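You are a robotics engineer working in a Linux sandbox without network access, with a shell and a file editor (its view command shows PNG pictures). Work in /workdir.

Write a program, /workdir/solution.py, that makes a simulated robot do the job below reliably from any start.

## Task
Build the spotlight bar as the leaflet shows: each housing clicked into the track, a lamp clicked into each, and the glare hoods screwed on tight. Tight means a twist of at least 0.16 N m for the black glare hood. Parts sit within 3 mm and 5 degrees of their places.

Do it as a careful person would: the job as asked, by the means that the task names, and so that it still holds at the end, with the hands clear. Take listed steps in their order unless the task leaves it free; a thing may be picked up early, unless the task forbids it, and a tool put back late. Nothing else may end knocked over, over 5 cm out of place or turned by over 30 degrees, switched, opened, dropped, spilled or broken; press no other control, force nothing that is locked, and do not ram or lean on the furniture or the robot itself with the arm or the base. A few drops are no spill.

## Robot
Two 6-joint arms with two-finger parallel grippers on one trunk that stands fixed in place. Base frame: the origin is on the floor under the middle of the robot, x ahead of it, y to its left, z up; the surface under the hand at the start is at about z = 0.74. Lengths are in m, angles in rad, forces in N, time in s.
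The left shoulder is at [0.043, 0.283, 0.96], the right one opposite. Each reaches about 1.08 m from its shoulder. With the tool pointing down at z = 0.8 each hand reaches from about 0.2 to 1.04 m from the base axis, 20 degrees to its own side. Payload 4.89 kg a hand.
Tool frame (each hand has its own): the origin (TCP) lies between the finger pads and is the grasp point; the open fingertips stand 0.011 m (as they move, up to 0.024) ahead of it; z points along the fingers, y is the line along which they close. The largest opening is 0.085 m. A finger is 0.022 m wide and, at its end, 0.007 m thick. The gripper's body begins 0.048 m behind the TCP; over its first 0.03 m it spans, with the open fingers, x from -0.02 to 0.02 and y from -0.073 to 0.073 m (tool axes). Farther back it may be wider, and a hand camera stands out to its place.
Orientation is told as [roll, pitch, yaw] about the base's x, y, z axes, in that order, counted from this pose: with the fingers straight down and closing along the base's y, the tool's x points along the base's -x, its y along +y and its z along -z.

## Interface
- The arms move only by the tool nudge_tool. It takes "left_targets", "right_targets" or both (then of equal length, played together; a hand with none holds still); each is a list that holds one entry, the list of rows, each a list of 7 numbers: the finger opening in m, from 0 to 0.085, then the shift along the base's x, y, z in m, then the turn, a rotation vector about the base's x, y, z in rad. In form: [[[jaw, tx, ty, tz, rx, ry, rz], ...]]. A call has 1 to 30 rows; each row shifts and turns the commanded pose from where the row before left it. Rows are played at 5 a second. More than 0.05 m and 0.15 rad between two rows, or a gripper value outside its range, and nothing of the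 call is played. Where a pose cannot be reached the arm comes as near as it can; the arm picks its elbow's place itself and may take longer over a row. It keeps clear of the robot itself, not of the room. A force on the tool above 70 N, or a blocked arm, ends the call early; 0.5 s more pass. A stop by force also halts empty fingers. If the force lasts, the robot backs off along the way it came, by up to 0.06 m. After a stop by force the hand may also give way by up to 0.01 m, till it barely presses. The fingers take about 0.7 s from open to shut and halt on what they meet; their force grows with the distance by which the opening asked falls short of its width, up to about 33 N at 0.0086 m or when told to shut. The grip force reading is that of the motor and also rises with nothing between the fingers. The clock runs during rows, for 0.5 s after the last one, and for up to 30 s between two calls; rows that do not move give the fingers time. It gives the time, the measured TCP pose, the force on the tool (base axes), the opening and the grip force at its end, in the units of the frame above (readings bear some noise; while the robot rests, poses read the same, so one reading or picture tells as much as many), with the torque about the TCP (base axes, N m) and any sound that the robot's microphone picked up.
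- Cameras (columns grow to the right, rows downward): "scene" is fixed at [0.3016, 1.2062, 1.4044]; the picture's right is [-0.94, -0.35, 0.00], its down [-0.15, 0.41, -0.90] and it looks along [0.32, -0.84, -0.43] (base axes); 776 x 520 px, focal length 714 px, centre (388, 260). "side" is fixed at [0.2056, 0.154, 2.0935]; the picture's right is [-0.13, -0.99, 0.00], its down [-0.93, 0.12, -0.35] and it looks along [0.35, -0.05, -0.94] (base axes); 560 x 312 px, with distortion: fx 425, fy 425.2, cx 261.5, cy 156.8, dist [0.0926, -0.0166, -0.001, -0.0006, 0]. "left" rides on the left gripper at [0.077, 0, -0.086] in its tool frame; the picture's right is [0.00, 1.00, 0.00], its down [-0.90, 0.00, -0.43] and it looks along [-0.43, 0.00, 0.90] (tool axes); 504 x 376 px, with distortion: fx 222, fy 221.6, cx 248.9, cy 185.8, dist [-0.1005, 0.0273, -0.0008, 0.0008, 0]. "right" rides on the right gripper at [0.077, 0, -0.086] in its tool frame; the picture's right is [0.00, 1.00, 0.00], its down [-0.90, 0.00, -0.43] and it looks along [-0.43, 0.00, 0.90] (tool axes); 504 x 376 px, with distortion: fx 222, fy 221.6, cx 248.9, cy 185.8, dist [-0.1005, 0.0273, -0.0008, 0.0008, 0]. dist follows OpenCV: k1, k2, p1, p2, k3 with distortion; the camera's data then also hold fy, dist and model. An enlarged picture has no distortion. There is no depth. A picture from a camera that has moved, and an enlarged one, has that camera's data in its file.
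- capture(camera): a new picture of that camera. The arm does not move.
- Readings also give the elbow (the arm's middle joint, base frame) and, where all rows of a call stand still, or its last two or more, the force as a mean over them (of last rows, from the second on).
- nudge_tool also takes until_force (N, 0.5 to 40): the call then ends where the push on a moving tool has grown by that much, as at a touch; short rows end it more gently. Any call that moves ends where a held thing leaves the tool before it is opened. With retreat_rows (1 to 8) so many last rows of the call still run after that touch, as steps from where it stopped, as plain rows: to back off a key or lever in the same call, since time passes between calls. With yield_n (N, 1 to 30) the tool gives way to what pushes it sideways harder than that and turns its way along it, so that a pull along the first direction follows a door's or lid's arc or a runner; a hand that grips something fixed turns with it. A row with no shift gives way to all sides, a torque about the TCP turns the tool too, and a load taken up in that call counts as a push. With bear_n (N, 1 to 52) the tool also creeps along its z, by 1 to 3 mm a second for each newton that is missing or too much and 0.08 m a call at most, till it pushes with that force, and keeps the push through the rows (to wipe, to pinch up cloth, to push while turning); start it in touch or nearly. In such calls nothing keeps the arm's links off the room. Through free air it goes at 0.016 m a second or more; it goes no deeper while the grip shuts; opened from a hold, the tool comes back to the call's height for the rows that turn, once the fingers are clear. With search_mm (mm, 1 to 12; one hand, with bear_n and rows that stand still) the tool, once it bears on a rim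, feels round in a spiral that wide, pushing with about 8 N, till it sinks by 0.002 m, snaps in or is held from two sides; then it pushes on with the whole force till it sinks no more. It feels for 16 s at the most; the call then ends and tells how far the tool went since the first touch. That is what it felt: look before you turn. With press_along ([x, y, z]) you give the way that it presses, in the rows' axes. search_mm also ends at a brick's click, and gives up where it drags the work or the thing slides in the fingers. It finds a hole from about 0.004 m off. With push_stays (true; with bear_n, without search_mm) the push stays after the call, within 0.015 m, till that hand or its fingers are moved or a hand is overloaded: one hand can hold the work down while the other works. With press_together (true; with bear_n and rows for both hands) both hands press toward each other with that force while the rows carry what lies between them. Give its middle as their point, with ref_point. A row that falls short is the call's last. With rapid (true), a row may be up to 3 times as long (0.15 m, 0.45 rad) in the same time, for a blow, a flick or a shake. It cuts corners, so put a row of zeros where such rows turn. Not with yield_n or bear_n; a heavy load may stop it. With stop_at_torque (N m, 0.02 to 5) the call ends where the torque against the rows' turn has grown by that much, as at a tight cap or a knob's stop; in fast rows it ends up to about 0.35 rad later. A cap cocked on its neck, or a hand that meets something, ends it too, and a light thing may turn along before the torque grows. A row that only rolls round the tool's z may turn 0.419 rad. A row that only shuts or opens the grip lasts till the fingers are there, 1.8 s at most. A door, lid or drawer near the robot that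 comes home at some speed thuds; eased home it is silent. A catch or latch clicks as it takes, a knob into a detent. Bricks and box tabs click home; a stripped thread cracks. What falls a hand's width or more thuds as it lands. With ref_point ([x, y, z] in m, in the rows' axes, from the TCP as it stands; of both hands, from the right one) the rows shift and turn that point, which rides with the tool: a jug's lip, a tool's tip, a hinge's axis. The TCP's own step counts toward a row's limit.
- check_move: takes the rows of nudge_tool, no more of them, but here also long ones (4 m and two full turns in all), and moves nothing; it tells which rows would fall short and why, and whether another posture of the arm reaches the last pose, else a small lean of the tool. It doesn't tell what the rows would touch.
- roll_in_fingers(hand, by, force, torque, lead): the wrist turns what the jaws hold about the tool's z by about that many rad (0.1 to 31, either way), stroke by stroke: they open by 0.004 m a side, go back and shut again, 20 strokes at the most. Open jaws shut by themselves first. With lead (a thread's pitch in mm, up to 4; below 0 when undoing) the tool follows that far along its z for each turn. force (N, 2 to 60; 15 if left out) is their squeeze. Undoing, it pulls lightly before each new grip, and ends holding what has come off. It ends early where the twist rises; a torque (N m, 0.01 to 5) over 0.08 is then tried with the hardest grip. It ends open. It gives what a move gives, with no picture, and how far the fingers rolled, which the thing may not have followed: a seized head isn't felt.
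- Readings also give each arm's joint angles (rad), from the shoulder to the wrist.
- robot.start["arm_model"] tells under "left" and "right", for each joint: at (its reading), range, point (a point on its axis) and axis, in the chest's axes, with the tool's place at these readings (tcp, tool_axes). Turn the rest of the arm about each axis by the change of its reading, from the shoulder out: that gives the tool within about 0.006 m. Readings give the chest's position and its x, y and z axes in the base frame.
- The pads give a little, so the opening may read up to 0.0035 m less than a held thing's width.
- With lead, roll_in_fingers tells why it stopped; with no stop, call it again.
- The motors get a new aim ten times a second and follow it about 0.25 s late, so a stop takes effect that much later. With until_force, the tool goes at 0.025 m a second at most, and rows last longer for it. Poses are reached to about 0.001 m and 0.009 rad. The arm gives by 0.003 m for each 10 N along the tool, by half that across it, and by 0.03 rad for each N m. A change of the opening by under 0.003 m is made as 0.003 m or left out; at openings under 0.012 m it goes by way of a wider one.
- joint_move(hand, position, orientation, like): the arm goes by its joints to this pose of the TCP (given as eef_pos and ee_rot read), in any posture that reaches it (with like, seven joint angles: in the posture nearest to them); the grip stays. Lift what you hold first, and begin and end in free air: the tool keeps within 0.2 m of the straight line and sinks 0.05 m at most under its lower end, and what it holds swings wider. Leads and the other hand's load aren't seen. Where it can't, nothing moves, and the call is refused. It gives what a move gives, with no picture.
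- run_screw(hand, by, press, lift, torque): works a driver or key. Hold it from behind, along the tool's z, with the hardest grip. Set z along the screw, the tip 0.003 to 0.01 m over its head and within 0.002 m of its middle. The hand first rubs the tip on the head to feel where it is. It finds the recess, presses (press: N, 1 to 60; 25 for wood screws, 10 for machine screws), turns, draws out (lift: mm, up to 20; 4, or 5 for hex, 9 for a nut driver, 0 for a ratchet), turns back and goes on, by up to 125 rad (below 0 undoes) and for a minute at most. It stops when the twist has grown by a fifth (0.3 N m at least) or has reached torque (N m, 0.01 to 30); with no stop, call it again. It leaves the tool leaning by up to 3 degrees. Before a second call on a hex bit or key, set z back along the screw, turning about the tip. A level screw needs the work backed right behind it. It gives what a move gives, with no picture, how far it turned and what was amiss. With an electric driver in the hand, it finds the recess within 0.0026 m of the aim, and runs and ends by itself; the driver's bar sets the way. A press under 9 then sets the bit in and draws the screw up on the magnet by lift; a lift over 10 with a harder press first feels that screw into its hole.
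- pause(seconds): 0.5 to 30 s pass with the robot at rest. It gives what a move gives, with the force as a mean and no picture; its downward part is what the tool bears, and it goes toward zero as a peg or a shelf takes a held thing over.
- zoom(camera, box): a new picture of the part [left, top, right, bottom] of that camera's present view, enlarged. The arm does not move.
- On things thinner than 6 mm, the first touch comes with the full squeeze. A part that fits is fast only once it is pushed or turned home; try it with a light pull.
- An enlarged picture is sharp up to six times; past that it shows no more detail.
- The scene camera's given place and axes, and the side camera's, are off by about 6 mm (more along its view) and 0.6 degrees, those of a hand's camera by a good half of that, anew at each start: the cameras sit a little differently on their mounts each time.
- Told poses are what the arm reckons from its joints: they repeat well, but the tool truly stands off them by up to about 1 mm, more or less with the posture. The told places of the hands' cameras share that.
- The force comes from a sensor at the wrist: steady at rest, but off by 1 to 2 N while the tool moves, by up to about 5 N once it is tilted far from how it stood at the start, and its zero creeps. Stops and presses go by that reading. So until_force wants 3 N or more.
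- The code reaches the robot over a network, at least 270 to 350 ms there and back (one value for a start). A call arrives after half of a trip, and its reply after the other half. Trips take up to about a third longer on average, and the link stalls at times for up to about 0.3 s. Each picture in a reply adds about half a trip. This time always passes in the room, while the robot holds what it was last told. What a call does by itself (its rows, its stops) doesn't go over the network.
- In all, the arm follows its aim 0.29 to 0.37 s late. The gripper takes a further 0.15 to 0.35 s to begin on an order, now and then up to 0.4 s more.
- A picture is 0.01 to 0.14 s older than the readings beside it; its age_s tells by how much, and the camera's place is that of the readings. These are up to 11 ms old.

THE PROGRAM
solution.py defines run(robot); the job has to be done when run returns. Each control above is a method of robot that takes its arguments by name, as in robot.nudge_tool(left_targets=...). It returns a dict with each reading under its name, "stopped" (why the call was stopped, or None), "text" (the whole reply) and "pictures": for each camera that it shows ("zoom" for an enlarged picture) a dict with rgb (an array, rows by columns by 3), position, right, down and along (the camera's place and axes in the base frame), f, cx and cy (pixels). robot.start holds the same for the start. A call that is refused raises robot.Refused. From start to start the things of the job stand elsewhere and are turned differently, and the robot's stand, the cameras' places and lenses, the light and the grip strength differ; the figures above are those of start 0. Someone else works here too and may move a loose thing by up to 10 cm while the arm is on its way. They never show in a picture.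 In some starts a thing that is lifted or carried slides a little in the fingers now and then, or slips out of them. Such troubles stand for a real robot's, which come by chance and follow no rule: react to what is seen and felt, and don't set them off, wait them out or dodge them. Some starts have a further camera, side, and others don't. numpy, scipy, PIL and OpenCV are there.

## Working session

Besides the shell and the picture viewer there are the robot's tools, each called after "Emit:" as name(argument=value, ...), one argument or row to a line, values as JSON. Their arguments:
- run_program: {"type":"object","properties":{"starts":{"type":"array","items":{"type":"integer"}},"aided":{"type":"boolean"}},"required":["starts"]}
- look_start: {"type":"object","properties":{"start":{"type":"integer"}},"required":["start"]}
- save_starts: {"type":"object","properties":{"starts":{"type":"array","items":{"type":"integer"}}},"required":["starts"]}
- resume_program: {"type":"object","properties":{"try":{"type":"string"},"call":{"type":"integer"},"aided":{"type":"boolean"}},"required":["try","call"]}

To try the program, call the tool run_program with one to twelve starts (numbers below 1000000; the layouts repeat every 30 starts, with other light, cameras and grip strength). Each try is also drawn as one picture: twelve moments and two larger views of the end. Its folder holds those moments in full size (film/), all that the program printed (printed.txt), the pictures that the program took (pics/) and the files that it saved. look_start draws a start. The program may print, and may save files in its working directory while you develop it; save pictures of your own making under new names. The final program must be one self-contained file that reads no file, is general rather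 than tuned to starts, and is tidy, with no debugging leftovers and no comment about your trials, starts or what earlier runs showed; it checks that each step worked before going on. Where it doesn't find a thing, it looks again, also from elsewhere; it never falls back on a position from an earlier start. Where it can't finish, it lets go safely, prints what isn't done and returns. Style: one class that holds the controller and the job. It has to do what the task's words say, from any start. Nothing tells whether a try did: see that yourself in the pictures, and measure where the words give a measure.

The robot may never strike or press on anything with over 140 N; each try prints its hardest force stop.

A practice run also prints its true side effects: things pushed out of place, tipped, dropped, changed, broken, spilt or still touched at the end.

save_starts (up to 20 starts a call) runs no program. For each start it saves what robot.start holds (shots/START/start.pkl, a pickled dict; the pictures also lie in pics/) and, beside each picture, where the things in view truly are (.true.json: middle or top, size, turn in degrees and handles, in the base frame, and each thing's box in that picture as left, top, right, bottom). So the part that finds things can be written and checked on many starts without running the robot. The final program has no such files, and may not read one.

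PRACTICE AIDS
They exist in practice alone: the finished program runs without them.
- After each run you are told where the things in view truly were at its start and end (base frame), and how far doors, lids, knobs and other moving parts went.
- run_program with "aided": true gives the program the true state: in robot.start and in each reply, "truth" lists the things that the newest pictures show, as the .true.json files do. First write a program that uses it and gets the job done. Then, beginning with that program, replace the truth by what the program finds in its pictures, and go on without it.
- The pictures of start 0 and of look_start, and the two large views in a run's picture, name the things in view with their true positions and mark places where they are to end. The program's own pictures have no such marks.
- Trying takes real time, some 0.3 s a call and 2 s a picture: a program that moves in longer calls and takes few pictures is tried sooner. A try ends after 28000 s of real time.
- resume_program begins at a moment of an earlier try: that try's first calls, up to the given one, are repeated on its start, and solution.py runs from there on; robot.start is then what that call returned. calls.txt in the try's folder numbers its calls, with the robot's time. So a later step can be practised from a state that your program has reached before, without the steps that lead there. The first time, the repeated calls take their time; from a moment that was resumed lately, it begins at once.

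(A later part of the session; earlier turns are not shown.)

```bash
cd /workdir && cat src/c_motion.py src/d_vision.py
```

```text
TABLE = 0.74
PARKED = {"left": frame((0.40, 0.56, 1.08), DOWN), "right": frame((0.40, -0.56, 1.08), DOWN)}
TURNING = [0, 1, 3, 4, 5, 6]
HOVER = 0.07
HOOD_OPEN = 0.068
PATIENCE = 6

# Costs and leans of the tool against a part's axis: for a part that stands, for one that is to be turned
# upright, and for one that is only to be set down elsewhere.
LEANS = ([(0, 0.0), (2, 0.35), (4, 0.6)], [(0, 0.785), (1, 0.62), (2, 0.95)])
RELAY_LEANS = [(0, np.pi / 2), (0.5, -np.pi / 2), (0.5, 1.15), (1, -2.0), (1, 0.785), (1, -2.36), (1.5, 2.36), (0, 0.0)]


class Trouble(Exception):
    """A step didn't go as planned."""


class SpotlightBar:
    """The controller and the job."""

    def __init__(self, robot):
        self.robot = robot
        self.now = dict(robot.start)
        self.arms = {hand: self.read_arm(robot.start["arm_model"][hand]) for hand in HANDS}
        self.held = dict.fromkeys(HANDS)
        self.jaw = dict.fromkeys(HANDS, WIDE)
        self.lenses = {hand: self.view(hand, robot.start["pictures"][hand]) for hand in HANDS}
        self.mount = {hand: self.read_mount(hand) for hand in HANDS}
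        self.table = TABLE
        self.track = Thing("track", frame())
        self.bar_known = False
        self.things = [self.track]
        self.seats = [[], [], []]
        self.fast = set()
        self.calibrated = set()
        self.last_seen = {}
        self.random = np.random.default_rng(0)
        self.attempt, self.failed = None, []
        self.sounds = ""

    # ------------------------------------------------------------------ the things

    def known(self, kind):
        return [thing for thing in self.things if thing.kind == kind]

    def built(self):
        """The track and what is built into it."""
        return [self.track, *itertools.chain(*self.seats)]

    def loose(self, kind):
        return [thing for thing in self.known(kind) if thing not in self.built()]

    def missing(self, kind):
        in_hands = [load for load in self.held.values() if load and load.kind == kind]
        return (3 if kind in STEPS else 1) - len(self.known(kind) + in_hands)

    def group(self, thing):
        """What moves along with a thing."""
        return self.built() if thing is self.track else [thing]

    def put(self, thing, pose):
        """Notes a thing's new pose."""
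        change = pose @ inverse(thing.pose)
        for member in self.group(thing):
            member.pose = straightened(change @ member.pose)

    def forget(self, thing):
        """Strikes a thing off the known ones and notes where to begin looking for it."""
        self.things.remove(thing)
        self.last_seen[thing.kind] = centre(thing)[:2]

    def home(self, kind, seat):
        """The pose that a part is to have in a seat."""
        return self.track.pose @ frame(((seat - 1) * SEAT_PITCH * MM, 0, PARTS[kind].home))

    # ------------------------------------------------------------------ the arms

    def read_arm(self, model):
        chest = frame(self.now["chest position"], np.transpose(self.now["chest axes"]))
        at, limits, points, axes = (np.array(model[key])[TURNING] for key in ("at", "range", "point", "axis"))
        tool = frame(model["tcp"], Rotation.from_matrix(np.transpose(model["tool_axes"])).as_matrix())
        return SimpleNamespace(at=at, limits=limits, points=carry(chest, points),
                               axes=unit(axes) @ chest[:3, :3].T, tool=chest @ tool)

    def read_mount(self, hand):
        """The camera's pose in the tool's frame, as told."""
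        picture = self.now["pictures"][hand]
        axes = Rotation.from_matrix(np.transpose([picture["right"], picture["down"], picture["along"]]))
        return inverse(self.tool(hand)) @ frame(picture["position"], axes.as_matrix())

    def tool(self, hand):
        rotation = Rotation.from_euler("xyz", self.now[hand + "_ee_rot"]).as_matrix() @ DOWN
        return frame(self.now[hand + "_eef_pos"], rotation)

    def joints(self, hand):
        return np.array(self.now[hand + "_joint angles"])[TURNING]

    def force(self, hand):
        return np.array(self.now[hand + "_contact_force"])

    def width(self, hand):
        return self.now[hand + "_width"]

    def is_holding(self, hand, thing):
        return abs(self.width(hand) - 2 * thing.shape.radius + 0.001) < 0.003

    def chain(self, hand, joints):
        """The joints' places and axes and the tool's pose at these angles."""
        arm, rotation, shift = self.arms[hand], np.eye(3), np.zeros(3)
        points, axes = np.empty((6, 3)), np.empty((6, 3))
        for i, angle in enumerate(joints - arm.at):
            points[i], axes[i] = rotation @ arm.points[i] + shift, rotation @ arm.axes[i]
            rotation = rotation @ turn(arm.axes[i] * angle)
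            shift = points[i] - rotation @ arm.points[i]
        return points, axes, frame(shift, rotation) @ arm.tool

    def solve(self, hand, goal, near=None, spare=0.1):
        """Joint angles for a pose of the tool (going on from `near`), or None if it is out of reach."""
        arm = self.arms[hand]
        joints = np.array(arm.at if near is None else near)
        for _ in range(30):
            points, axes, tool = self.chain(hand, joints)
            lean = np.cross(tool[:3, 2], goal[:3, 2])
            across = turn(lean) @ tool[:3, 0]
            roll = np.arctan2(np.cross(across, goal[:3, 0]) @ goal[:3, 2], across @ goal[:3, 0])
            error = np.concatenate([goal[:3, 3] - tool[:3, 3], 0.3 * lean])
            if np.abs(error).max() < 3e-4 and abs(roll) < 3e-3:
                break
            jacobian = np.hstack([np.cross(axes, tool[:3, 3] - points), 0.3 * axes]).T
            step = np.linalg.solve(jacobian.T @ jacobian + 2e-4 * np.eye(6), jacobian.T @ error)
            joints += step * min(1, 0.5 / max(np.abs(step).max(), 1e-9))
            joints[5] += roll * np.sign(axes[5] @ tool[:3, 2])
            if joints[2] < 0.05:
                return None
        else:
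            return None
        if near is None:
            joints[5] = wrap(joints[5])
        inside = (joints > arm.limits[:, 0] + spare).all() and (joints < arm.limits[:, 1] - spare).all()
        return joints if inside and joints[2] > 3.5 * spare and abs(np.cos(joints[4])) < 0.93 else None

    def arm_balls(self, hand, joints):
        points, axes, tool = self.chain(hand, joints)
        place, ahead = tool[:3, 3], tool[:3, 2]
        wrist = place - 0.242 * ahead
        links = ((points[2], points[3], 6, 0.05), (points[3], points[4], 3, 0.055),
                 (points[4] + 0.2 * (points[4] - wrist), wrist, 3, 0.055),
                 (wrist - 0.02 * ahead, place - 0.15 * ahead, 4, 0.047))
        return np.vstack([np.c_[np.linspace(a, b, count), np.full(count, radius)] for a, b, count, radius in links])

    def balls(self, hand, pose, joints, opening):
        gripper = gripper_balls(opening)
        return np.vstack([np.c_[carry(pose, gripper[:, :3]), gripper[:, 3]], self.arm_balls(hand, joints)])

    def gap(self, balls, ignore=()):
        """The least distance from these balls to the things on the table."""
        least = 0.1
        for thing in self.things:
            near = balls[np.linalg.norm(balls[:, :3] - centre(thing), axis=1) < balls[:, 3] + thing.shape.span + least]
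            if len(near) and thing not in ignore:
                least = min(least, (distance(thing, near[:, :3]) - near[:, 3]).min())
        return least

    def clearance(self, hand, pose, joints, opening, ignore=()):
        """How far the arm keeps from the things; the fingers alone may come close to the table."""
        balls = self.balls(hand, pose, joints, opening)
        above = balls[:, 2] - balls[:, 3] - self.table
        return min(self.gap(balls, ignore), (above + np.where(balls[:, 3] < 0.008, 0.02, -0.005)).min())

    def gap_between_arms(self, hand, pose, joints):
        other = self.other(hand)
        mine = self.balls(hand, pose, joints, WIDE)
        its = self.balls(other, self.tool(other), self.joints(other), WIDE)
        return (np.linalg.norm(mine[:, None, :3] - its[:, :3], axis=2) - mine[:, 3:] - its[:, 3]).min()

    @staticmethod
    def other(hand):
        return HANDS[1 - HANDS.index(hand)]

    # ------------------------------------------------------------------ moving

    def note(self, reply):
        self.now.update({key: value for key, value in reply.items() if key != "pictures"})
        self.sounds += "".join(line for line in reply["text"].splitlines() if line.startswith("heard"))
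        return reply

    def has_clicked(self):
        return "snap" in self.sounds or "click" in self.sounds

    def play(self, hand, steps, **options):
        """Plays steps (shift and turn vector) in one call; tells whether it ran without a stop."""
        rows = [[float(self.jaw[hand]), *map(float, step)] for step in steps]
        reply = self.note(self.robot.nudge_tool(**{hand + "_targets": [rows]}, **options))
        if (load := self.held[hand]) and not self.is_holding(hand, load):
            self.held[hand], self.last_seen[load.kind] = None, self.tool(hand)[:2, 3]
            raise Trouble(f"the {load.kind} has slipped out of the fingers")
        return not reply["stopped"]

    def rest(self, hand, rows=3, **options):
        return self.play(hand, np.zeros((rows, 6)), **options)

    def set_jaw(self, hand, opening):
        self.jaw[hand] = opening
        self.rest(hand, 1)

    def is_at(self, hand, goal, within=0.005):
        off = inverse(goal) @ self.tool(hand)
        return np.linalg.norm(off[:3, 3]) < within and np.linalg.norm(turn_vector(off[:3, :3])) < 8 * within

    @staticmethod
    def steps(poses):
        return [[*(b[:3, 3] - a[:3, 3]), *turn_vector(b[:3, :3] @ a[:3, :3].T)] for a, b in zip(poses, poses[1:])]

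    def follow(self, hand, poses, **options):
        """Moves the tool through poses a row apart; tells whether it got to the last one."""
        poses = list(poses) + [poses[-1]] * 2
        for first in range(0, len(poses), 30):
            stretch = [self.tool(hand)] + poses[first:first + 30]
            if not self.play(hand, self.steps(stretch), **options) or not self.is_at(hand, stretch[-1], 0.008):
                return False
        return True

    @staticmethod
    def line(start, goal, stride=0.035, roll=0.0):
        """Poses from start to goal; the roll about the tool's z is the one nearest to `roll`."""
        lean = np.cross(start[:3, 2], goal[:3, 2])
        lean = unit(lean) * np.arctan2(np.linalg.norm(lean), start[:3, 2] @ goal[:3, 2])
        rest = (turn(lean) @ start[:3, :3]).T @ goal[:3, :3]
        roll += wrap(np.arctan2(rest[1, 0], rest[0, 0]) - roll)
        way = goal[:3, 3] - start[:3, 3]
        count = int(max(np.linalg.norm(way) / stride, np.hypot(np.linalg.norm(lean), roll) / 0.125)) + 1
        return [frame(start[:3, 3] + way * t, turn(lean * t) @ start[:3, :3] @ turn(Z * roll * t))
                for t in np.arange(1, count + 1) / count]

    def slide(self, hand, goal, stride=0.02, **options):
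        return self.follow(hand, self.line(self.tool(hand), goal, stride), **options)

    def rise(self, hand, by, stride=0.02):
        return self.slide(hand, shifted(self.tool(hand), Z * by), stride)

    def load_balls(self, hand, pose):
        """Balls that cover what the hand holds."""
        load = self.held[hand]
        shape = load.shape
        radius = 0.038 if load.kind == "housing" else shape.radius + 0.004
        places = carry(pose @ load.in_hand, np.outer([0.2, 0.5, 0.8], Z * shape.length))
        return np.c_[places, np.full(3, radius)]

    def room(self, hand, pose, joints):
        """How much room the arm and its load have at a pose on their way."""
        room = min(self.clearance(hand, pose, joints, self.width(hand)), self.gap_between_arms(hand, pose, joints) - 0.03)
        return min(room, self.gap(self.load_balls(hand, pose))) if self.held[hand] else room

    def route(self, hand, stops):
        """The poses of a way through these stops if it is clear and within reach, else None."""
        pose, joints, poses = self.tool(hand), self.joints(hand), []
        ends = [self.solve(hand, stop, spare=0.04) for stop in stops]
        if any(end is None for end in ends):
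            return None
        needed = min(0.025, self.room(hand, pose, joints), self.room(hand, stops[-1], ends[-1])) - 0.002
        for stop, end in zip(stops, ends):
            points, axes, tool = self.chain(hand, joints)
            roll = (end[5] - joints[5]) * axes[5] @ tool[:3, 2] - (end[0] - joints[0]) * axes[0, 2]
            for pose in self.line(pose, stop, roll=roll):
                joints = self.solve(hand, pose, joints, spare=0.02)
                if joints is None or self.room(hand, pose, joints) < needed:
                    return None
                poses.append(pose)
        return poses

    def lifted(self, hand, pose, height):
        """A pose at this height over the given one, drawn in as far as the arm's reach asks; or None."""
        inward = unit((self.arms[hand].points[0] - pose[:3, 3]) * [1, 1, 0])
        poses = (shifted(pose, Z * (height - pose[2, 3]) + inward * back) for back in (0, 0.03, 0.06, 0.1, 0.15))
        if pose[2, 3] < height - 0.01:
            return next((pose for pose in poses if self.solve(hand, pose, spare=0.09) is not None), None)
        return None

    def travel(self, hand, goal):
        """Goes to a pose by a way that keeps clear of everything known; tells whether it got there."""
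        if self.is_at(hand, goal, 0.002):
            return True
        start = self.tool(hand)
        ways = [[]] if np.linalg.norm(goal[:3, 3] - start[:3, 3]) < 0.05 else []
        for height in self.table + np.array([0.22, 0.16, 0.3]):
            up = [self.lifted(hand, pose, height) for pose in (start, goal)]
            inward = [frame((0.55, 0.7 * pose[1, 3] + 0.3 * PARKED[hand][1, 3], height + 0.03), pose[:3, :3])
                      for pose in (start, goal)]
            upright = frame(inward[0][:3, 3], DOWN)
            for between in ([], inward[:1], inward[1:], inward, [upright]):
                ways.append([stop for stop in (up[0], *between, up[1]) if stop is not None])
        for way in ways:
            poses = self.route(hand, way + [goal])
            if poses:
                return self.follow(hand, poses)
        return False

    def make_way(self, hand):
        """Takes the other hand out of this one's way."""
        other = self.other(hand)
        return self.travel(other, PARKED[other])

    # ------------------------------------------------------------------ pictures

    def view(self, hand, picture):
        return SimpleNamespace(
            hand=hand, image=picture["rgb"], focal=np.array([picture["f"], picture.get("fy", picture["f"])]),
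            centre=np.array([picture["cx"], picture["cy"]]) - 0.5, lens=picture.get("dist"),
            tool=self.tool(hand), opening=self.width(hand),
            load=[Thing(load.kind, self.tool(hand) @ load.in_hand) for load in [self.held[hand]] if load])

    def camera(self, view):
        return view.tool @ self.mount[view.hand]

    @staticmethod
    def pixels(view, points):
        """Where points given in the camera's frame show in its picture."""
        flat = points[..., :2] / np.maximum(points[..., 2:], 1e-3)
        if view.lens is not None:
            k1, k2, p1, p2, k3 = view.lens
            x, y = np.moveaxis(np.clip(flat, -3, 3), -1, 0)
            r = x * x + y * y
            gain = 1 + r * (k1 + r * (k2 + r * k3))
            flat = np.stack([x * gain + 2 * p1 * x * y + p2 * (r + 2 * x * x),
                             y * gain + p1 * (r + 2 * y * y) + 2 * p2 * x * y], -1)
        return flat * view.focal + view.centre

    def in_picture(self, view, points, border=4):
        shown = self.pixels(view, points)
        inside = (shown > border).all(-1) & (shown < np.array(view.image.shape[1::-1]) - 1 - border).all(-1)
        return inside & (np.linalg.norm(points[..., :2], axis=-1) < 1.7 * points[..., 2])

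    def look(self, hand, places=None, margin=0.03):
        """A picture from the hand's camera: the whole view, or the part round these places enlarged."""
        if places is None:
            return self.view(hand, self.note(self.robot.capture(camera=hand))["pictures"][hand])
        whole = self.lenses[hand]
        size = np.array(whole.image.shape[1::-1], float)
        seen = carry(inverse(self.tool(hand) @ self.mount[hand]), np.reshape(places, (-1, 3)))
        shown, spare = self.pixels(whole, seen), margin * whole.focal / np.maximum(seen[:, 2:], 0.05)
        low, high = (shown - spare).min(0), (shown + spare).max(0)
        half = size / 2 * np.clip(((high - low) / size).max(), 1 / 6, 0.85)
        middle = np.clip((low + high) / 2, half, size - half)
        box = [int(round(v)) for v in (*(middle - half), *(middle + half))]
        return self.view(hand, self.note(self.robot.zoom(camera=hand, box=box))["pictures"]["zoom"])

    # ------------------------------------------------------------------ fitting a part's edges to pictures

    @staticmethod
    def outline(edges, eye):
        """Where a part's edges lie as seen from `eye`, the way out across them, and which of them show."""
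        points, tangents, first, second = (edges[:, i:i + 3] for i in (0, 3, 6, 9))
        radius, mode = edges[:, 12:13], edges[:, 13]
        sight = eye - points
        facing = [(normal * unit(sight)).sum(1) for normal in (first, second)]
        sight = sight - tangents * (sight * tangents).sum(1, keepdims=True)
        out = np.cross(tangents, unit(sight))
        out *= np.sign((out * (second + first * (mode == OUTLINE)[:, None])).sum(1, keepdims=True))
        shows = np.where(mode == OUTLINE, facing[0] * facing[1] < 0, facing[0] > 0.15)
        near = np.minimum(radius / np.maximum(np.linalg.norm(sight, axis=1, keepdims=True), 1e-6), 1)
        return points + radius * (out * np.sqrt(1 - near ** 2) + unit(sight) * near), out, shows

    def unhidden(self, view, points, things, own=None):
        """Which of these points, lying on the thing `own`, neither the gripper nor the things hide."""
        eye = self.camera(view)[:3, 3]
        sight, depths = unit(eye - points), np.arange(0.05, 0.15, 0.004)
        in_gripper = gripper_distance(carry(inverse(view.tool), eye - sight[:, None] * depths[:, None]), view.opening)
        free = ~((in_gripper < 0) & (depths < np.linalg.norm(eye - points, axis=1, keepdims=True))).any(1)
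        steps = np.concatenate([np.geomspace(0.002, 0.02, 9), np.arange(0.026, 0.22, 0.007)])
        for thing in set(things):
            near = free & (np.linalg.norm(np.cross(centre(thing) - points, sight), axis=1) < thing.shape.span)
            ray = points[near, None] + sight[near, None] * steps[:, None]
            free[near] = distance(thing, ray).min(1, initial=1) > (-0.0005 if thing is own else 0.001)
        return free

    @staticmethod
    def find_edges(view, places, normals, tones, colours, reach):
        """The offsets along the normals to the likeliest edges of the right tone, and their steepness."""
        offsets = np.arange(-np.ceil(reach) - 2, np.ceil(reach) + 2.1, 0.5)
        rows, image, profile = np.arange(len(places)), view.image @ CHANNELS, 0
        for along in (-1.2, 0, 1.2):
            start = places + along * normals[:, ::-1] * [1, -1]
            grid = (start[:, None] + offsets[:, None] * normals[:, None]).astype(np.float32)
            strip = cv2.remap(image, grid[..., 0], grid[..., 1], cv2.INTER_CUBIC, borderMode=cv2.BORDER_REPLICATE)
            profile = profile + strip[rows, :, colours.astype(int)] / 3
        slope = 2 * ndimage.gaussian_filter1d(profile, 1.6, order=1, axis=1)
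        slope = np.where(tones[:, None] == 0, np.abs(slope), -tones[:, None] * slope)
        inner = slope[:, 1:-1]
        peaks = np.where((inner >= slope[:, :-2]) & (inner > slope[:, 2:]), np.maximum(inner, 0), 0)
        best = (np.sqrt(peaks) * np.exp(-0.85 * (offsets[1:-1] / reach) ** 2)).argmax(1)
        a, b, c = (slope[rows, best + k] for k in range(3))
        return offsets[best + 1] + np.clip(0.25 * (a - c) / np.minimum(a - 2 * b + c, -1e-6), -0.5, 0.5), peaks[rows, best]

    def match(self, thing, view, reach, hiding):
        """Measures, for each edge sample that shows, how far the picture's edge lies from the model's."""
        edges, camera = thing.shape.edges, self.camera(view)
        points, out, shows = self.outline(edges, carry(inverse(thing.pose), camera[:3, 3]))
        points, to_camera = carry(thing.pose, points), inverse(camera)
        shows &= self.in_picture(view, carry(to_camera, points))
        shows[shows] = self.unhidden(view, points[shows], [*hiding, *view.load * (thing.in_hand is None)], thing)
        if shows.sum() < 6:
            return None
        points, edges, out = points[shows], edges[shows], out[shows]
        places = self.pixels(view, carry(to_camera, points))
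        flow = np.stack([self.pixels(view, carry(to_camera, points + 1e-5 * axis)) - places for axis in np.eye(3)], 2) / 1e-5
        tangents, outward = (np.einsum("nij,nj->ni", flow, v @ thing.pose[:3, :3].T) for v in (edges[:, 3:6], out))
        normals = unit(tangents[:, ::-1] * [1, -1])
        normals *= np.sign((normals * outward).sum(1, keepdims=True))
        gradient = np.einsum("ni,nij->nj", normals, flow)
        scale = np.median(np.linalg.norm(gradient, axis=1))
        reach = max(2.0, reach * scale)
        offsets, steepness = self.find_edges(view, places, normals, edges[:, 14], edges[:, 15], reach)
        return SimpleNamespace(points=points, places=places, gradient=gradient, offsets=offsets,
                               steepness=steepness, noise=max(np.hypot(0.3, 0.00012 * scale), reach / 6),
                               good=(steepness > 2.5) & (np.abs(offsets) < np.hypot(0.8, 0.0004 * scale)))

    def fit(self, group, views, slack, reaches=(6, 4, 2.5, 1.5, 1, 0.7), hiding=(), calibrate=False):
        """Moves things as one so that their edges meet those in the views; returns the share that do.

        `slack` is how far they may be off sideways and in height (m), in tilt and in yaw (rad), or else a
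        6 x 6 matrix whose columns are their likely shifts and turns. `reaches` (mm) are the distances over
        which edges are sought, round by round. With `calibrate` the camera's mount is fitted too."""
        if np.ndim(slack) == 1:
            slack = np.diag(np.array(slack)[[0, 0, 1, 2, 2, 3]])
        hand, starts = views[0].hand, [thing.pose for thing in group]
        mount, middle = self.mount[hand], centre(group[0])
        mount_slack = np.repeat([0.003, 0.005], 3) * calibrate
        view_slack = np.repeat([0.0003, 0.001], 3) * (len(views) > 1)
        total = np.zeros(12 + 6 * len(views))
        for reach in (*reaches, None):
            seen = [(i, match) for i, view in enumerate(views) for thing in group
                    if (match := self.match(thing, view, (reach or reaches[-1]) * MM, [*group, *hiding]))]
            if not seen:
                return 0.0
            if reach is None:
                good = np.concatenate([match.good for _, match in seen])
                return good.sum() / max(len(good), 30)
            blocks = []
            for i, match in seen:
                camera = self.camera(views[i])
                gradient, local = match.gradient @ camera[:3, :3], carry(inverse(camera), match.points)
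                by_camera = -np.hstack([gradient, np.cross(local, gradient)])
                block = np.zeros((len(local), len(total)))
                block[:, :6] = np.hstack([match.gradient, np.cross(match.points - middle, match.gradient)]) @ slack
                block[:, 6:12], block[:, 12 + 6 * i:18 + 6 * i] = by_camera * mount_slack, by_camera * view_slack
                blocks.append(np.c_[block / match.noise, match.offsets / match.noise,
                                    np.clip((match.steepness - 1.5) / 6, 0, 1)])
            table = np.vstack(blocks)
            jacobian, offsets, trust = table[:, :-2], table[:, -2], table[:, -1]
            total[12:] = 0
            step = np.zeros_like(total)
            for bound in (4, 3, 2, 1.5, 1.5, 1.5):
                weighted = jacobian.T * (0.3 * trust / (1 + ((offsets - jacobian @ step) / bound) ** 2))
                step = np.linalg.solve(weighted @ jacobian + np.eye(len(total)), weighted @ offsets - total)
            total += step
            shift, spin = np.split(slack @ total[:6], 2)
            for thing, start in zip(group, starts):
                thing.pose = frame(middle + shift - turn(spin) @ middle, turn(spin)) @ start
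            if calibrate:
                shift, spin = np.split(mount_slack * total[6:12], 2)
                self.mount[hand] = mount @ frame(shift, turn(spin))
```

```bash
cd /workdir && cat src/e_find.py src/f_plan.py
```

```text
    # ------------------------------------------------------------------ finding things on the table

    def tones_seen(self, view, height):
        """The table's map at this height as a view shows it (+1 white, -1 black), and how well it does."""
        points, camera = np.dstack([MAP, np.full(MAP.shape[:2], self.table + height)]), self.camera(view)
        seen = carry(inverse(camera), points)
        grid = self.pixels(view, seen).astype(np.float32)
        colour = cv2.remap(view.image.astype(np.float32), grid[..., 0], grid[..., 1], cv2.INTER_LINEAR)
        free = np.zeros(points[::3, ::3].shape[:2], np.float32)
        inside = self.in_picture(view, seen)
        free[inside[::3, ::3]] = self.unhidden(view, points[::3, ::3][inside[::3, ::3]], view.load)
        free = inside & (cv2.resize(cv2.erode(free, np.ones((3, 3))), inside.shape[::-1]) > 0.99)
        steep = free * unit(camera[:3, 3] - points)[..., 2] ** 6
        warmth = colour[..., RED] / (colour[..., BLUE] + 1)
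        wood = np.median(colour[(steep > 0.3) & (warmth >= np.median(warmth[steep > 0.3]))], axis=0)
        red, _, blue = np.moveaxis(colour / wood, -1, 0)
        return np.clip((blue - 1.15) / 0.4, 0, 1) - np.clip((0.9 - red) / 0.55, 0, 1), steep

    def tone_map(self, views, height):
        tones, weights = np.stack([self.tones_seen(view, height) for view in views], 1)
        return ((tones * weights).sum(0) / (weights.sum(0) + 1e-6)).astype(np.float32)

    @staticmethod
    def footprint(shape, rest):
        """The tones of a thing that rests so, seen from above, and the cells that it and a margin cover."""
        span = np.arange(-(count := shape.span // CELL + 4), count + 1) * CELL
        x, y, z = np.meshgrid(span, span, np.arange(0.109, 0, -0.003), indexing="ij")
        points = carry(inverse(rest), np.stack([x, y, z], -1))
        inside = shape.distance(points) < 0.0008
        top = np.take_along_axis(points, inside.argmax(2)[..., None, None], 2)[:, :, 0]
        solid = ndimage.binary_fill_holes(inside.any(2))
        tone = shape.tone(top) * solid
        return np.nan_to_num(tone), ndimage.binary_dilation(solid, iterations=4) & np.isfinite(tone)

    def proposals(self, tones, kind, rest):
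        """The poses at which a thing that rests so matches the map, the best first."""
        shape = PARTS[kind]
        pattern, cover = (a.astype(np.float32) for a in self.footprint(shape, rest))
        middle = ((len(pattern) - 1) / 2,) * 2
        yaws = np.arange(-np.pi, np.pi, 0.012 / shape.span)
        if kind in ("lamp", "hood") and abs(rest[2, 2]) > 0.99:
            yaws = yaws[:1]
        elif rest[2, 2] > 0.99:
            yaws = yaws[np.abs(yaws) < (0.6 if kind == "leaflet" else 1.6)]
        scores = []
        for yaw in yaws:
            spin = cv2.getRotationMatrix2D(middle, np.degrees(yaw), 1)
            turned, covered = (cv2.warpAffine(a, spin, a.shape) for a in (pattern, cover))
            turned -= covered * turned.sum() / covered.sum()
            spread = cv2.filter2D(tones ** 2, -1, covered) - cv2.filter2D(tones, -1, covered) ** 2 / covered.sum()
            scores.append(cv2.filter2D(tones, -1, turned) / np.sqrt((turned ** 2).sum() * (spread + 0.02 * covered.sum())))
        best, which = np.max(scores, 0), np.argmax(scores, 0)
        cells = map(tuple, np.argwhere((best == ndimage.maximum_filter(best, 11)) & (best > 0.3)))
        return [frame((*MAP[cell], self.table), turn(Z * yaws[which[cell]])) @ rest
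                for cell in sorted(cells, key=lambda cell: -best[cell])]

    def best_views(self, thing, views, count=3):
        """The views that show a thing from nearest by, with nothing in the way."""
        middle, top = centre(thing), centre(thing)[None] + Z * 0.06
        others = [other for other in self.things if other not in self.group(thing)]
        showing = [view for view in views if self.in_picture(view, carry(inverse(self.camera(view)), middle), 25)
                   and self.unhidden(view, top, others)[0]]
        return sorted(showing, key=lambda view: np.linalg.norm(self.camera(view)[:3, 3] - middle))[:count]

    @staticmethod
    def resting_slack(thing, sideways):
        """The likely shifts and turns of a thing that rests on the table."""
        axis = thing.pose[:3, 2]
        slack = np.diag([sideways, sideways, 0.0005, 0.002, 0.002, min(sideways / thing.shape.span, 0.15)])
        if abs(axis[2]) < 0.9:
            slack[3:, 3:5] = np.transpose([0.12 * axis, 0.02 * np.cross(axis, Z)])
        return slack

    def confirm(self, thing, views):
        """Fits a thing that is roughly known to the views that show it best; returns the share of its edges found."""
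        shares, poses, start = [], [], thing.pose
        reaches = (30, 20, 12, 8, 5, 3, 2) if thing.kind == "leaflet" else (12, 8, 5, 3, 2, 1)
        for view in self.best_views(thing, views):
            self.put(thing, start)
            shares.append(self.fit(self.group(thing), [view], self.resting_slack(thing, 0.01), reaches, self.things))
            poses.append(thing.pose)
        if not shares:
            return 0.0
        share = np.mean(sorted(shares)[-2:])
        self.put(thing, poses[np.argmax(shares - 0.1 * np.arange(len(shares)))] if share > LIKELY else start)
        return share

    def sits(self, thing, views):
        """Tells whether a part is to be seen on its seat, at home or a little above."""
        probe = Thing(thing.kind, thing.pose)
        hiding = [other for other in self.things if other is not thing]
        slack = (0.001, 0.003, 0.02, 0.001)
        return self.fit([probe], self.best_views(thing, views) or views, slack, (4, 2.5, 1.5, 1), hiding) > 0.5

    def is_taken(self, thing):
        """Tells whether a thing would be where another one is known to be."""
        middle = centre(thing)[None]
        return any(distance(other, middle)[0] < 0.008 or np.linalg.norm(centre(other) - middle) < 0.028
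                   for other in self.things if other.kind != "block")

    def seek(self, views, maps, kind):
        """Seeks the missing things of a kind all over the table, trying each way in which they can rest."""
        for rest, height in PARTS[kind].rests:
            if self.missing(kind):
                found = (Thing(kind, pose) for pose in self.proposals(maps(height), kind, rest))
                found = itertools.islice((thing for thing in found if not self.is_taken(thing)), 20 if kind in STEPS else 8)
                shares = {thing: self.confirm(thing, views) for thing in found}
                for thing in sorted(shares, key=shares.get, reverse=True):
                    if self.missing(kind) and shares[thing] > FOUND and not self.is_taken(thing):
                        self.things.append(thing)

    def surprise(self, view):
        """For each line of sight to the table's map: the height at which it meets what is known,
        the tone seen along it, and by how much that differs from the tone that is due."""
        (tones, weights), eye = self.tones_seen(view, 0), self.camera(view)[:3, 3]
        ends = np.dstack([MAP, np.full(MAP.shape[:2], self.table)])
        rays, levels = (eye - ends) / (eye[2] - self.table), np.arange(0.15, 0, -0.003)
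        heights, due = np.where(weights > 0.01, 0.0, 1.0), np.zeros_like(tones)
        for thing in self.things:
            near = np.linalg.norm(np.cross(centre(thing) - ends, unit(rays)), axis=2) < thing.shape.span
            near &= heights < 1
            points = carry(inverse(thing.pose), ends[near, None] + rays[near, None] * levels[:, None])
            inside = thing.shape.distance(points) < 0.0008
            first = inside.argmax(1)
            top, tone = levels[first] * inside.any(1), thing.shape.tone(points[np.arange(len(first)), first])
            due[near], heights[near] = np.where(top > heights[near], (tone, top), (due[near], heights[near]))
        return eye, np.where(np.isnan(due), 1.0, heights), tones, np.nan_to_num(tones - due) ** 2

    def gains(self, surface, places, rotations, surprises, caution):
        """How much better the views are explained with a part at each of these poses."""
        points, normals = (np.float32(v) @ np.float32(rotations).transpose(0, 2, 1) for v in surface[:2])
        points += places[:, None] - Z * self.table
        total = -3 * (points[..., 2] < -0.003).mean(1)
        for eye, heights, tones, errors in surprises:
            sight = np.float32(eye - Z * self.table) - points
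            cells = (points[..., :2] - sight[..., :2] * points[..., 2:] / sight[..., 2:] - MAP[0, 0]) / CELL + 0.5
            cells = np.ravel_multi_index(np.moveaxis(cells.astype(int), 2, 0), MAP.shape[:2], mode="clip")
            facing = np.maximum((normals * unit(sight[:, :1])).sum(2), 0) * (points[..., 2] > heights.take(cells))
            total += 4 * (facing * (errors.take(cells) - caution * (tones.take(cells) - surface[2]) ** 2)).mean(1) / len(surprises)
        return total

    def guesses(self, kind, spot, surprises):
        """Poses of any kind near a spot at which a part explains the views, the best first."""
        shape, random = PARTS[kind], self.random
        surface, climbers = skin(shape), np.arange(20)
        places = (*spot, self.table) + random.uniform((-0.055, -0.055, 0.01), (0.055, 0.055, 0.14), (4000, 3))
        rotations = Rotation.from_quat(random.normal(size=(4000, 4))).as_matrix()
        best = np.argsort(-self.gains(surface, places, rotations, surprises, 0.4))[climbers]
        for spread in np.geomspace(1, 0.1, 14):
            steps = random.normal(size=(len(climbers), 30, 6)) * spread
            steps[:, 0] = 0
            shifts, turns = np.split(steps.reshape(-1, 6), 2, axis=1)
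            places = np.repeat(places[best], 30, axis=0) + 0.2 * shape.span * shifts
            rotations = Rotation.from_rotvec(0.5 * turns).as_matrix() @ np.repeat(rotations[best], 30, axis=0)
            gains = self.gains(surface, places, rotations, surprises, 1 - 0.5 * spread)
            best = gains.reshape(-1, 30).argmax(1) + 30 * climbers
        return [frame(places[i], rotations[i]) @ frame(-shape.middle)
                for i in best[np.argsort(-gains[best])] if gains[i] > 0.12]

    def seek_fallen(self, views, kind, spots, needed):
        """Seeks the missing parts of a kind in any pose, at these spots round where one was last seen."""
        if not (self.missing(kind) and kind in self.last_seen and self.calibrated):
            return
        surprises, shares = {id(view): self.surprise(view) for view in views}, {}
        for spot in spots + self.last_seen[kind]:
            near = self.best_views(Thing(kind, frame((*spot, self.table))), views, 5)
            for pose in self.guesses(kind, spot, [surprises[id(view)] for view in near])[:8] if near[1:] else ():
                thing = Thing(kind, pose)
                if (showing := self.best_views(thing, views, 4))[1:]:
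                    shares[thing] = self.fit([thing], showing, (0.004, 0.005, 0.15, 0.15), (8, 5, 3, 2, 1.5, 1), self.things)
        for thing in sorted(shares, key=shares.get, reverse=True):
            if (self.missing(kind) and shares[thing] > needed
                    and all(np.linalg.norm(centre(other) - centre(thing)) > 0.022 for other in self.known(kind))):
                self.add_fallen(thing)

    def add_fallen(self, thing):
        """Notes a part that is found again; one that has dropped straight into a seat is left there."""
        if thing.kind == "hood" and thing.pose[2, 2] < 0:
            thing.pose = tipped(thing, X * np.pi)
        self.things.append(thing)
        for seat, parts in enumerate(self.seats):
            home = self.home(thing.kind, seat)
            if (len(parts) == STEPS.index(thing.kind) and self.fast.issuperset(parts) and thing.pose[2, 2] > 0.997
                    and np.linalg.norm(thing.pose[:3, 3] - home[:3, 3] - Z * thing.shape.catch) < 0.0035):
                thing.pose = shifted(home, Z * thing.shape.catch)
                parts.append(thing)
                if thing.kind != "hood" and self.has_clicked():
                    self.note_fast(seat)

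    def seek_bar(self, views, maps):
        """Finds the track, with whatever is built into it; tells whether it did."""
        (rest, height), along, found = self.track.shape.rests[0], self.track.pose[:3, 0], [(0.0, self.track.pose)]
        for pose in self.proposals(maps(height), "track", rest)[:5]:
            self.put(self.track, spun(pose, np.pi * (pose[:3, 0] @ along < 0)))
            found.append((self.confirm(self.track, views), self.track.pose))
        share, pose = max(found, key=lambda entry: entry[0])
        self.put(self.track, pose)
        return share > FOUND

    def seek_block(self, views):
        """Finds the lamps' block by the lamps that stand in it."""
        lamps = np.array([thing.pose[:3, 3] for thing in self.known("lamp")
                          if thing.pose[2, 2] > 0.9 and 0.015 < thing.pose[2, 3] - self.table < 0.023]).reshape(-1, 3)
        holes = np.outer([-1, 0, 1], X * HOLE_PITCH * MM)

        def holds_them(block):
            apart = carry(block.pose, holes)[:, None, :2] - lamps[:, :2]
            return (np.linalg.norm(apart, axis=2).min(0) < 0.012).all()

        if len(lamps) and not any(map(holds_them, self.known("block"))):
            blocks = [Thing("block", frame((*lamps[0, :2], self.table), turn(Z * yaw)) @ frame(hole))
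                      for yaw in np.arange(0, np.pi, 0.1) for hole in holes]
            blocks = sorted(filter(holds_them, blocks), key=lambda block: self.confirm(block, views))
            self.things = [thing for thing in self.things if thing.kind != "block"] + (blocks[-1:] or self.known("block"))

    def survey(self, again=False):
        """Pictures of the whole table from above; when taken `again`, from other places."""
        views = []
        for hand, side in zip(HANDS, (1, -1)):
            self.make_way(hand)
            for x, y in SURVEY[again]:
                if self.travel(hand, frame((x, side * y, self.table + 0.34 - 0.04 * again), DOWN)):
                    views.append(self.look(hand))
        return views

    def take_stock(self, views):
        """Checks the known things in these views and seeks the others; tells whether all are known then."""
        maps = functools.cache(lambda height: self.tone_map(views, height))
        for thing in self.known("leaflet") + [thing for kind in STEPS for thing in self.loose(kind)]:
            if self.confirm(thing, views) < LIKELY:
                self.forget(thing)
        self.bar_known = self.confirm(self.track, views) > 0.82 or self.seek_bar(views, maps)
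        for parts in self.seats:
            if self.bar_known and parts and parts[-1] not in self.fast and not self.sits(parts[-1], views):
                self.forget(parts.pop())
        self.seek(views, maps, "leaflet")
        for kind in ("housing", "hood", "lamp"):
            self.seek_fallen(views, kind, SPOTS[:9], FOUND)
            self.seek(views, maps, kind)
        self.seek_block(views)
        return self.bar_known and not any(self.missing(kind) for kind in ("leaflet", *STEPS))

    def look_round(self):
        views = self.survey()
        if not self.take_stock(views):
            views += self.survey(again=True)
            self.take_stock(views)
            for kind in STEPS:
                self.seek_fallen(views, kind, SPOTS[:49], LIKELY)
        return views

    def calibrate(self, hand):
        """Learns how the hand's camera sits on it, and the table's height, from views all round the track."""
        self.make_way(hand)
        middle, views = centre(self.track), []
        for yaw, tilts in ((0, (0.44, -0.2)), (1.5, (0.3, -0.2)), (-1.5, (-0.2, 0.3))):
            for tilt in tilts[:5 - len(views)]:
                rotation = turn(Z * yaw) @ turn(-Y * tilt) @ DOWN
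                poses = (frame(middle - X * back - rotation @ carry(self.mount[hand], Z * 0.27), rotation)
                         for back in (0, 0.06, 0.12))
                if any(self.stance(hand, pose, WIDE, hover=0) is not None and self.travel(hand, pose) for pose in poses):
                    views.append(self.look(hand))
        mount, pose = self.mount[hand], self.track.pose
        if len(views) > 2 and self.fit(self.built(), views, (0.01, 0.001, 0.002, 0.03), (10, 6, 4, 2.5, 1.5, 1, 0.7),
                                       self.things, calibrate=True) > FOUND:
            self.table = self.track.pose[2, 3]
            return True
        self.mount[hand] = mount
        self.put(self.track, pose)
        return False

    # ------------------------------------------------------------------ planning

    @staticmethod
    def grip(shape, lean):
        """The tool's pose on a part, in the part's frame, when it leans so far toward its camera's side."""
        rotation = turn(Y * lean) @ turn(Z * np.pi) @ DOWN
        height = max(shape.grip, shape.floor + (shape.bite * np.cos(lean) + 0.011 * abs(np.sin(lean))) * (abs(lean) < 1.2))
        return frame(Z * min(height, shape.length + 0.002) - rotation[:, 2] * (fingertip(2 * shape.radius) - shape.bite),
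                     rotation)

    def grips(self, thing, lean):
        """The tool's poses that take a thing as it rests with that lean and with the fingers level."""
        up = thing.pose[2, :3]
        if abs(up[2]) > 0.95:
            spins = np.arange(0, 12, 3 if thing.kind == "housing" else 1) * np.pi / 6
        else:
            spins = np.arctan2(up[1], up[0]) + np.array([0, np.pi])
        poses = [spun(thing.pose, spin) @ self.grip(thing.shape, lean) for spin in spins]
        tips = [(x, 0, fingertip(2 * thing.shape.radius)) for x in (-0.011, 0.011)]
        return [shifted(pose, Z * max(0, self.table + 0.0035 - carry(pose, tips)[:, 2].min()))
                for pose in poses if pose[2, 2] < -0.55]

    def placings(self, thing, in_hand, seat):
        """The tool's poses that hold a part in a seat; none while something else lies in it."""
        home, shape = self.home(thing.kind, seat), thing.shape
        balls = np.c_[carry(home, np.outer([0.15, 0.5, 0.85], Z * shape.length)), np.full(3, shape.radius)]
        if self.gap(balls, [thing, *self.built()]) < 0.004:
            return []
        spins = (0, np.pi) if thing.kind == "housing" else np.arange(12) * np.pi / 6
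        return [spun(home, spin) @ inverse(in_hand) for spin in spins]

    def stance(self, hand, pose, opening, ignore=(), hover=HOVER):
        """What it costs to come straight down to a pose, or None if the arm can't or there is no room."""
        joints = self.solve(hand, pose)
        above = joints if joints is None else self.solve(hand, shifted(pose, Z * hover), joints)
        if above is None:
            return None
        room = min(self.clearance(hand, shifted(pose, Z * hover * share), joints + share * (above - joints), opening, ignore)
                   for share in (0, 0.15, 0.5, 1))
        if room < 0.002:
            return None
        failures = sum(hand == other and np.linalg.norm(pose[:3, 3] - tried[:3, 3]) < 0.015 and angle_between(pose, tried) < 0.1
                       for other, tried in self.failed)
        return (2 * failures + max(0, 0.012 - room) * 300 + max(0, 0.7 - min(joints[2], above[2])) * 3
                + 0.1 * abs(joints[5]) + max(0, abs(joints[5]) - 2.6) * 3 + max(0, abs(np.cos(joints[4])) - 0.75) * 5)

    @staticmethod
    def cheapest(options):
        """The option (cost first) that costs least, or None."""
        return min((option for option in options if option[0] is not None), key=lambda option: option[0], default=None)

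    def best_grip(self, hand, thing, poses):
        """The cost, the tool's pose and the opening of the best of these grips."""
        widths = 2 * thing.shape.radius + np.array([0.018, 0.009])
        return self.cheapest((cost + extra, pose, opening) for pose in poses for opening, extra in zip(widths, (0, 1))
                             if (cost := self.stance(hand, pose, opening, [thing])) is not None)

    def best_placing(self, hand, thing, in_hand, seats):
        """The cost, the tool's pose and the seat of the best way to build in a part that is held so."""
        opening = 2 * thing.shape.radius + 0.014
        return self.cheapest((self.stance(hand, pose, opening, [thing, *self.seats[seat]], thing.shape.entry + HOVER), pose, seat)
                             for seat in seats for pose in self.placings(thing, in_hand, seat) if pose[2, 2] < -0.4)

    def direct(self, thing, seats):
        """The cost, hand, lean, tool's pose and opening of the best grip by which a part can be built in at once."""
        options = []
        for extra, lean in LEANS[bool(thing.kind == "housing" or thing.pose[2, 2] < 0.9)]:
            if options and self.cheapest(options)[0] < extra + 1:
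                break
            for hand in HANDS:
                poses = self.grips(thing, lean)
                for poses in [[pose] for pose in poses] if thing.kind == "housing" else [poses]:
                    grip = self.best_grip(hand, thing, poses)
                    placing = grip and self.best_placing(hand, thing, inverse(grip[1]) @ thing.pose, seats)
                    if placing:
                        options.append((extra + grip[0] + placing[0], hand, lean, *grip[1:]))
        return self.cheapest(options)

    def free_spots(self, thing):
        """Places on the table with room round them, those near the thing and in easy reach first."""
        spots = MAP[40:190:14, 60:360:14].reshape(-1, 2)
        others = [other for other in self.things if other is not thing]
        points = np.c_[spots, np.full(len(spots), self.table + 0.02)]
        room = np.min([distance(other, points) for other in others], 0)
        cost = (np.linalg.norm(spots - centre(thing)[:2], axis=1) + np.linalg.norm(spots - [0.58, 0], axis=1)
                + 10 * np.maximum(0, 0.11 - room))
        return [spots[i] for i in np.argsort(cost) if room[i] > thing.shape.span + 0.012][:12]

    def set_downs(self, hand, thing, in_hand, spot):
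        """The costs and tool's poses of the ways to set a thing that is held so down at a spot."""
        options, shape = [], thing.shape
        for (rest, _), yaw in itertools.product(shape.rests[thing.kind == "lamp":][:1 + (thing.kind == "hood")],
                                                np.arange(8) * np.pi / 4):
            across = inverse(in_hand)[:3, 1]
            for flip in (0, np.pi)[:1 + (rest[2, 2] < 0.9)]:
                pose = spun(frame((*spot, self.table), turn(Z * yaw)) @ rest, flip - np.arctan2(across[1], across[0]))
                tool = pose @ inverse(in_hand)
                if tool[2, 2] < -0.55 and carry(pose, shape.edges[:, :3])[:, 2].min() > self.table - 0.0025:
                    options.append((self.stance(hand, tool, 2 * shape.radius + 0.014, [thing]), tool))
        return sorted((option for option in options if option[0] is not None), key=lambda option: option[0])

    def best_set_down(self, hand, thing, in_hand, seats):
        """A pose of the tool that sets a part down so that it can be built in from there."""
        start, found = thing.pose, None
        for spot in self.free_spots(thing):
            options = []
            for cost, tool in self.set_downs(hand, thing, in_hand, spot):
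                thing.pose = tool @ in_hand
                if onward := self.direct(thing, seats) if seats else (0,):
                    options.append((cost + onward[0], tool))
            thing.pose = start
            found = self.cheapest(options + [found] * bool(found))
            if found and found[0] < 3:
                break
        return found

    def relay(self, thing, seats):
        """The cost, hand, lean, tool's pose and opening of a grip by which a part can be set down better."""
        options = [(grip[0] + extra, hand, lean, *grip[1:]) for hand in HANDS for extra, lean in RELAY_LEANS
                   for pose in self.grips(thing, lean) if (grip := self.best_grip(hand, thing, [pose]))]
        return next((option for option in sorted(options, key=lambda option: option[0])[:6]
                     if self.best_set_down(option[1], thing, inverse(option[3]) @ thing.pose, seats)), None)
```

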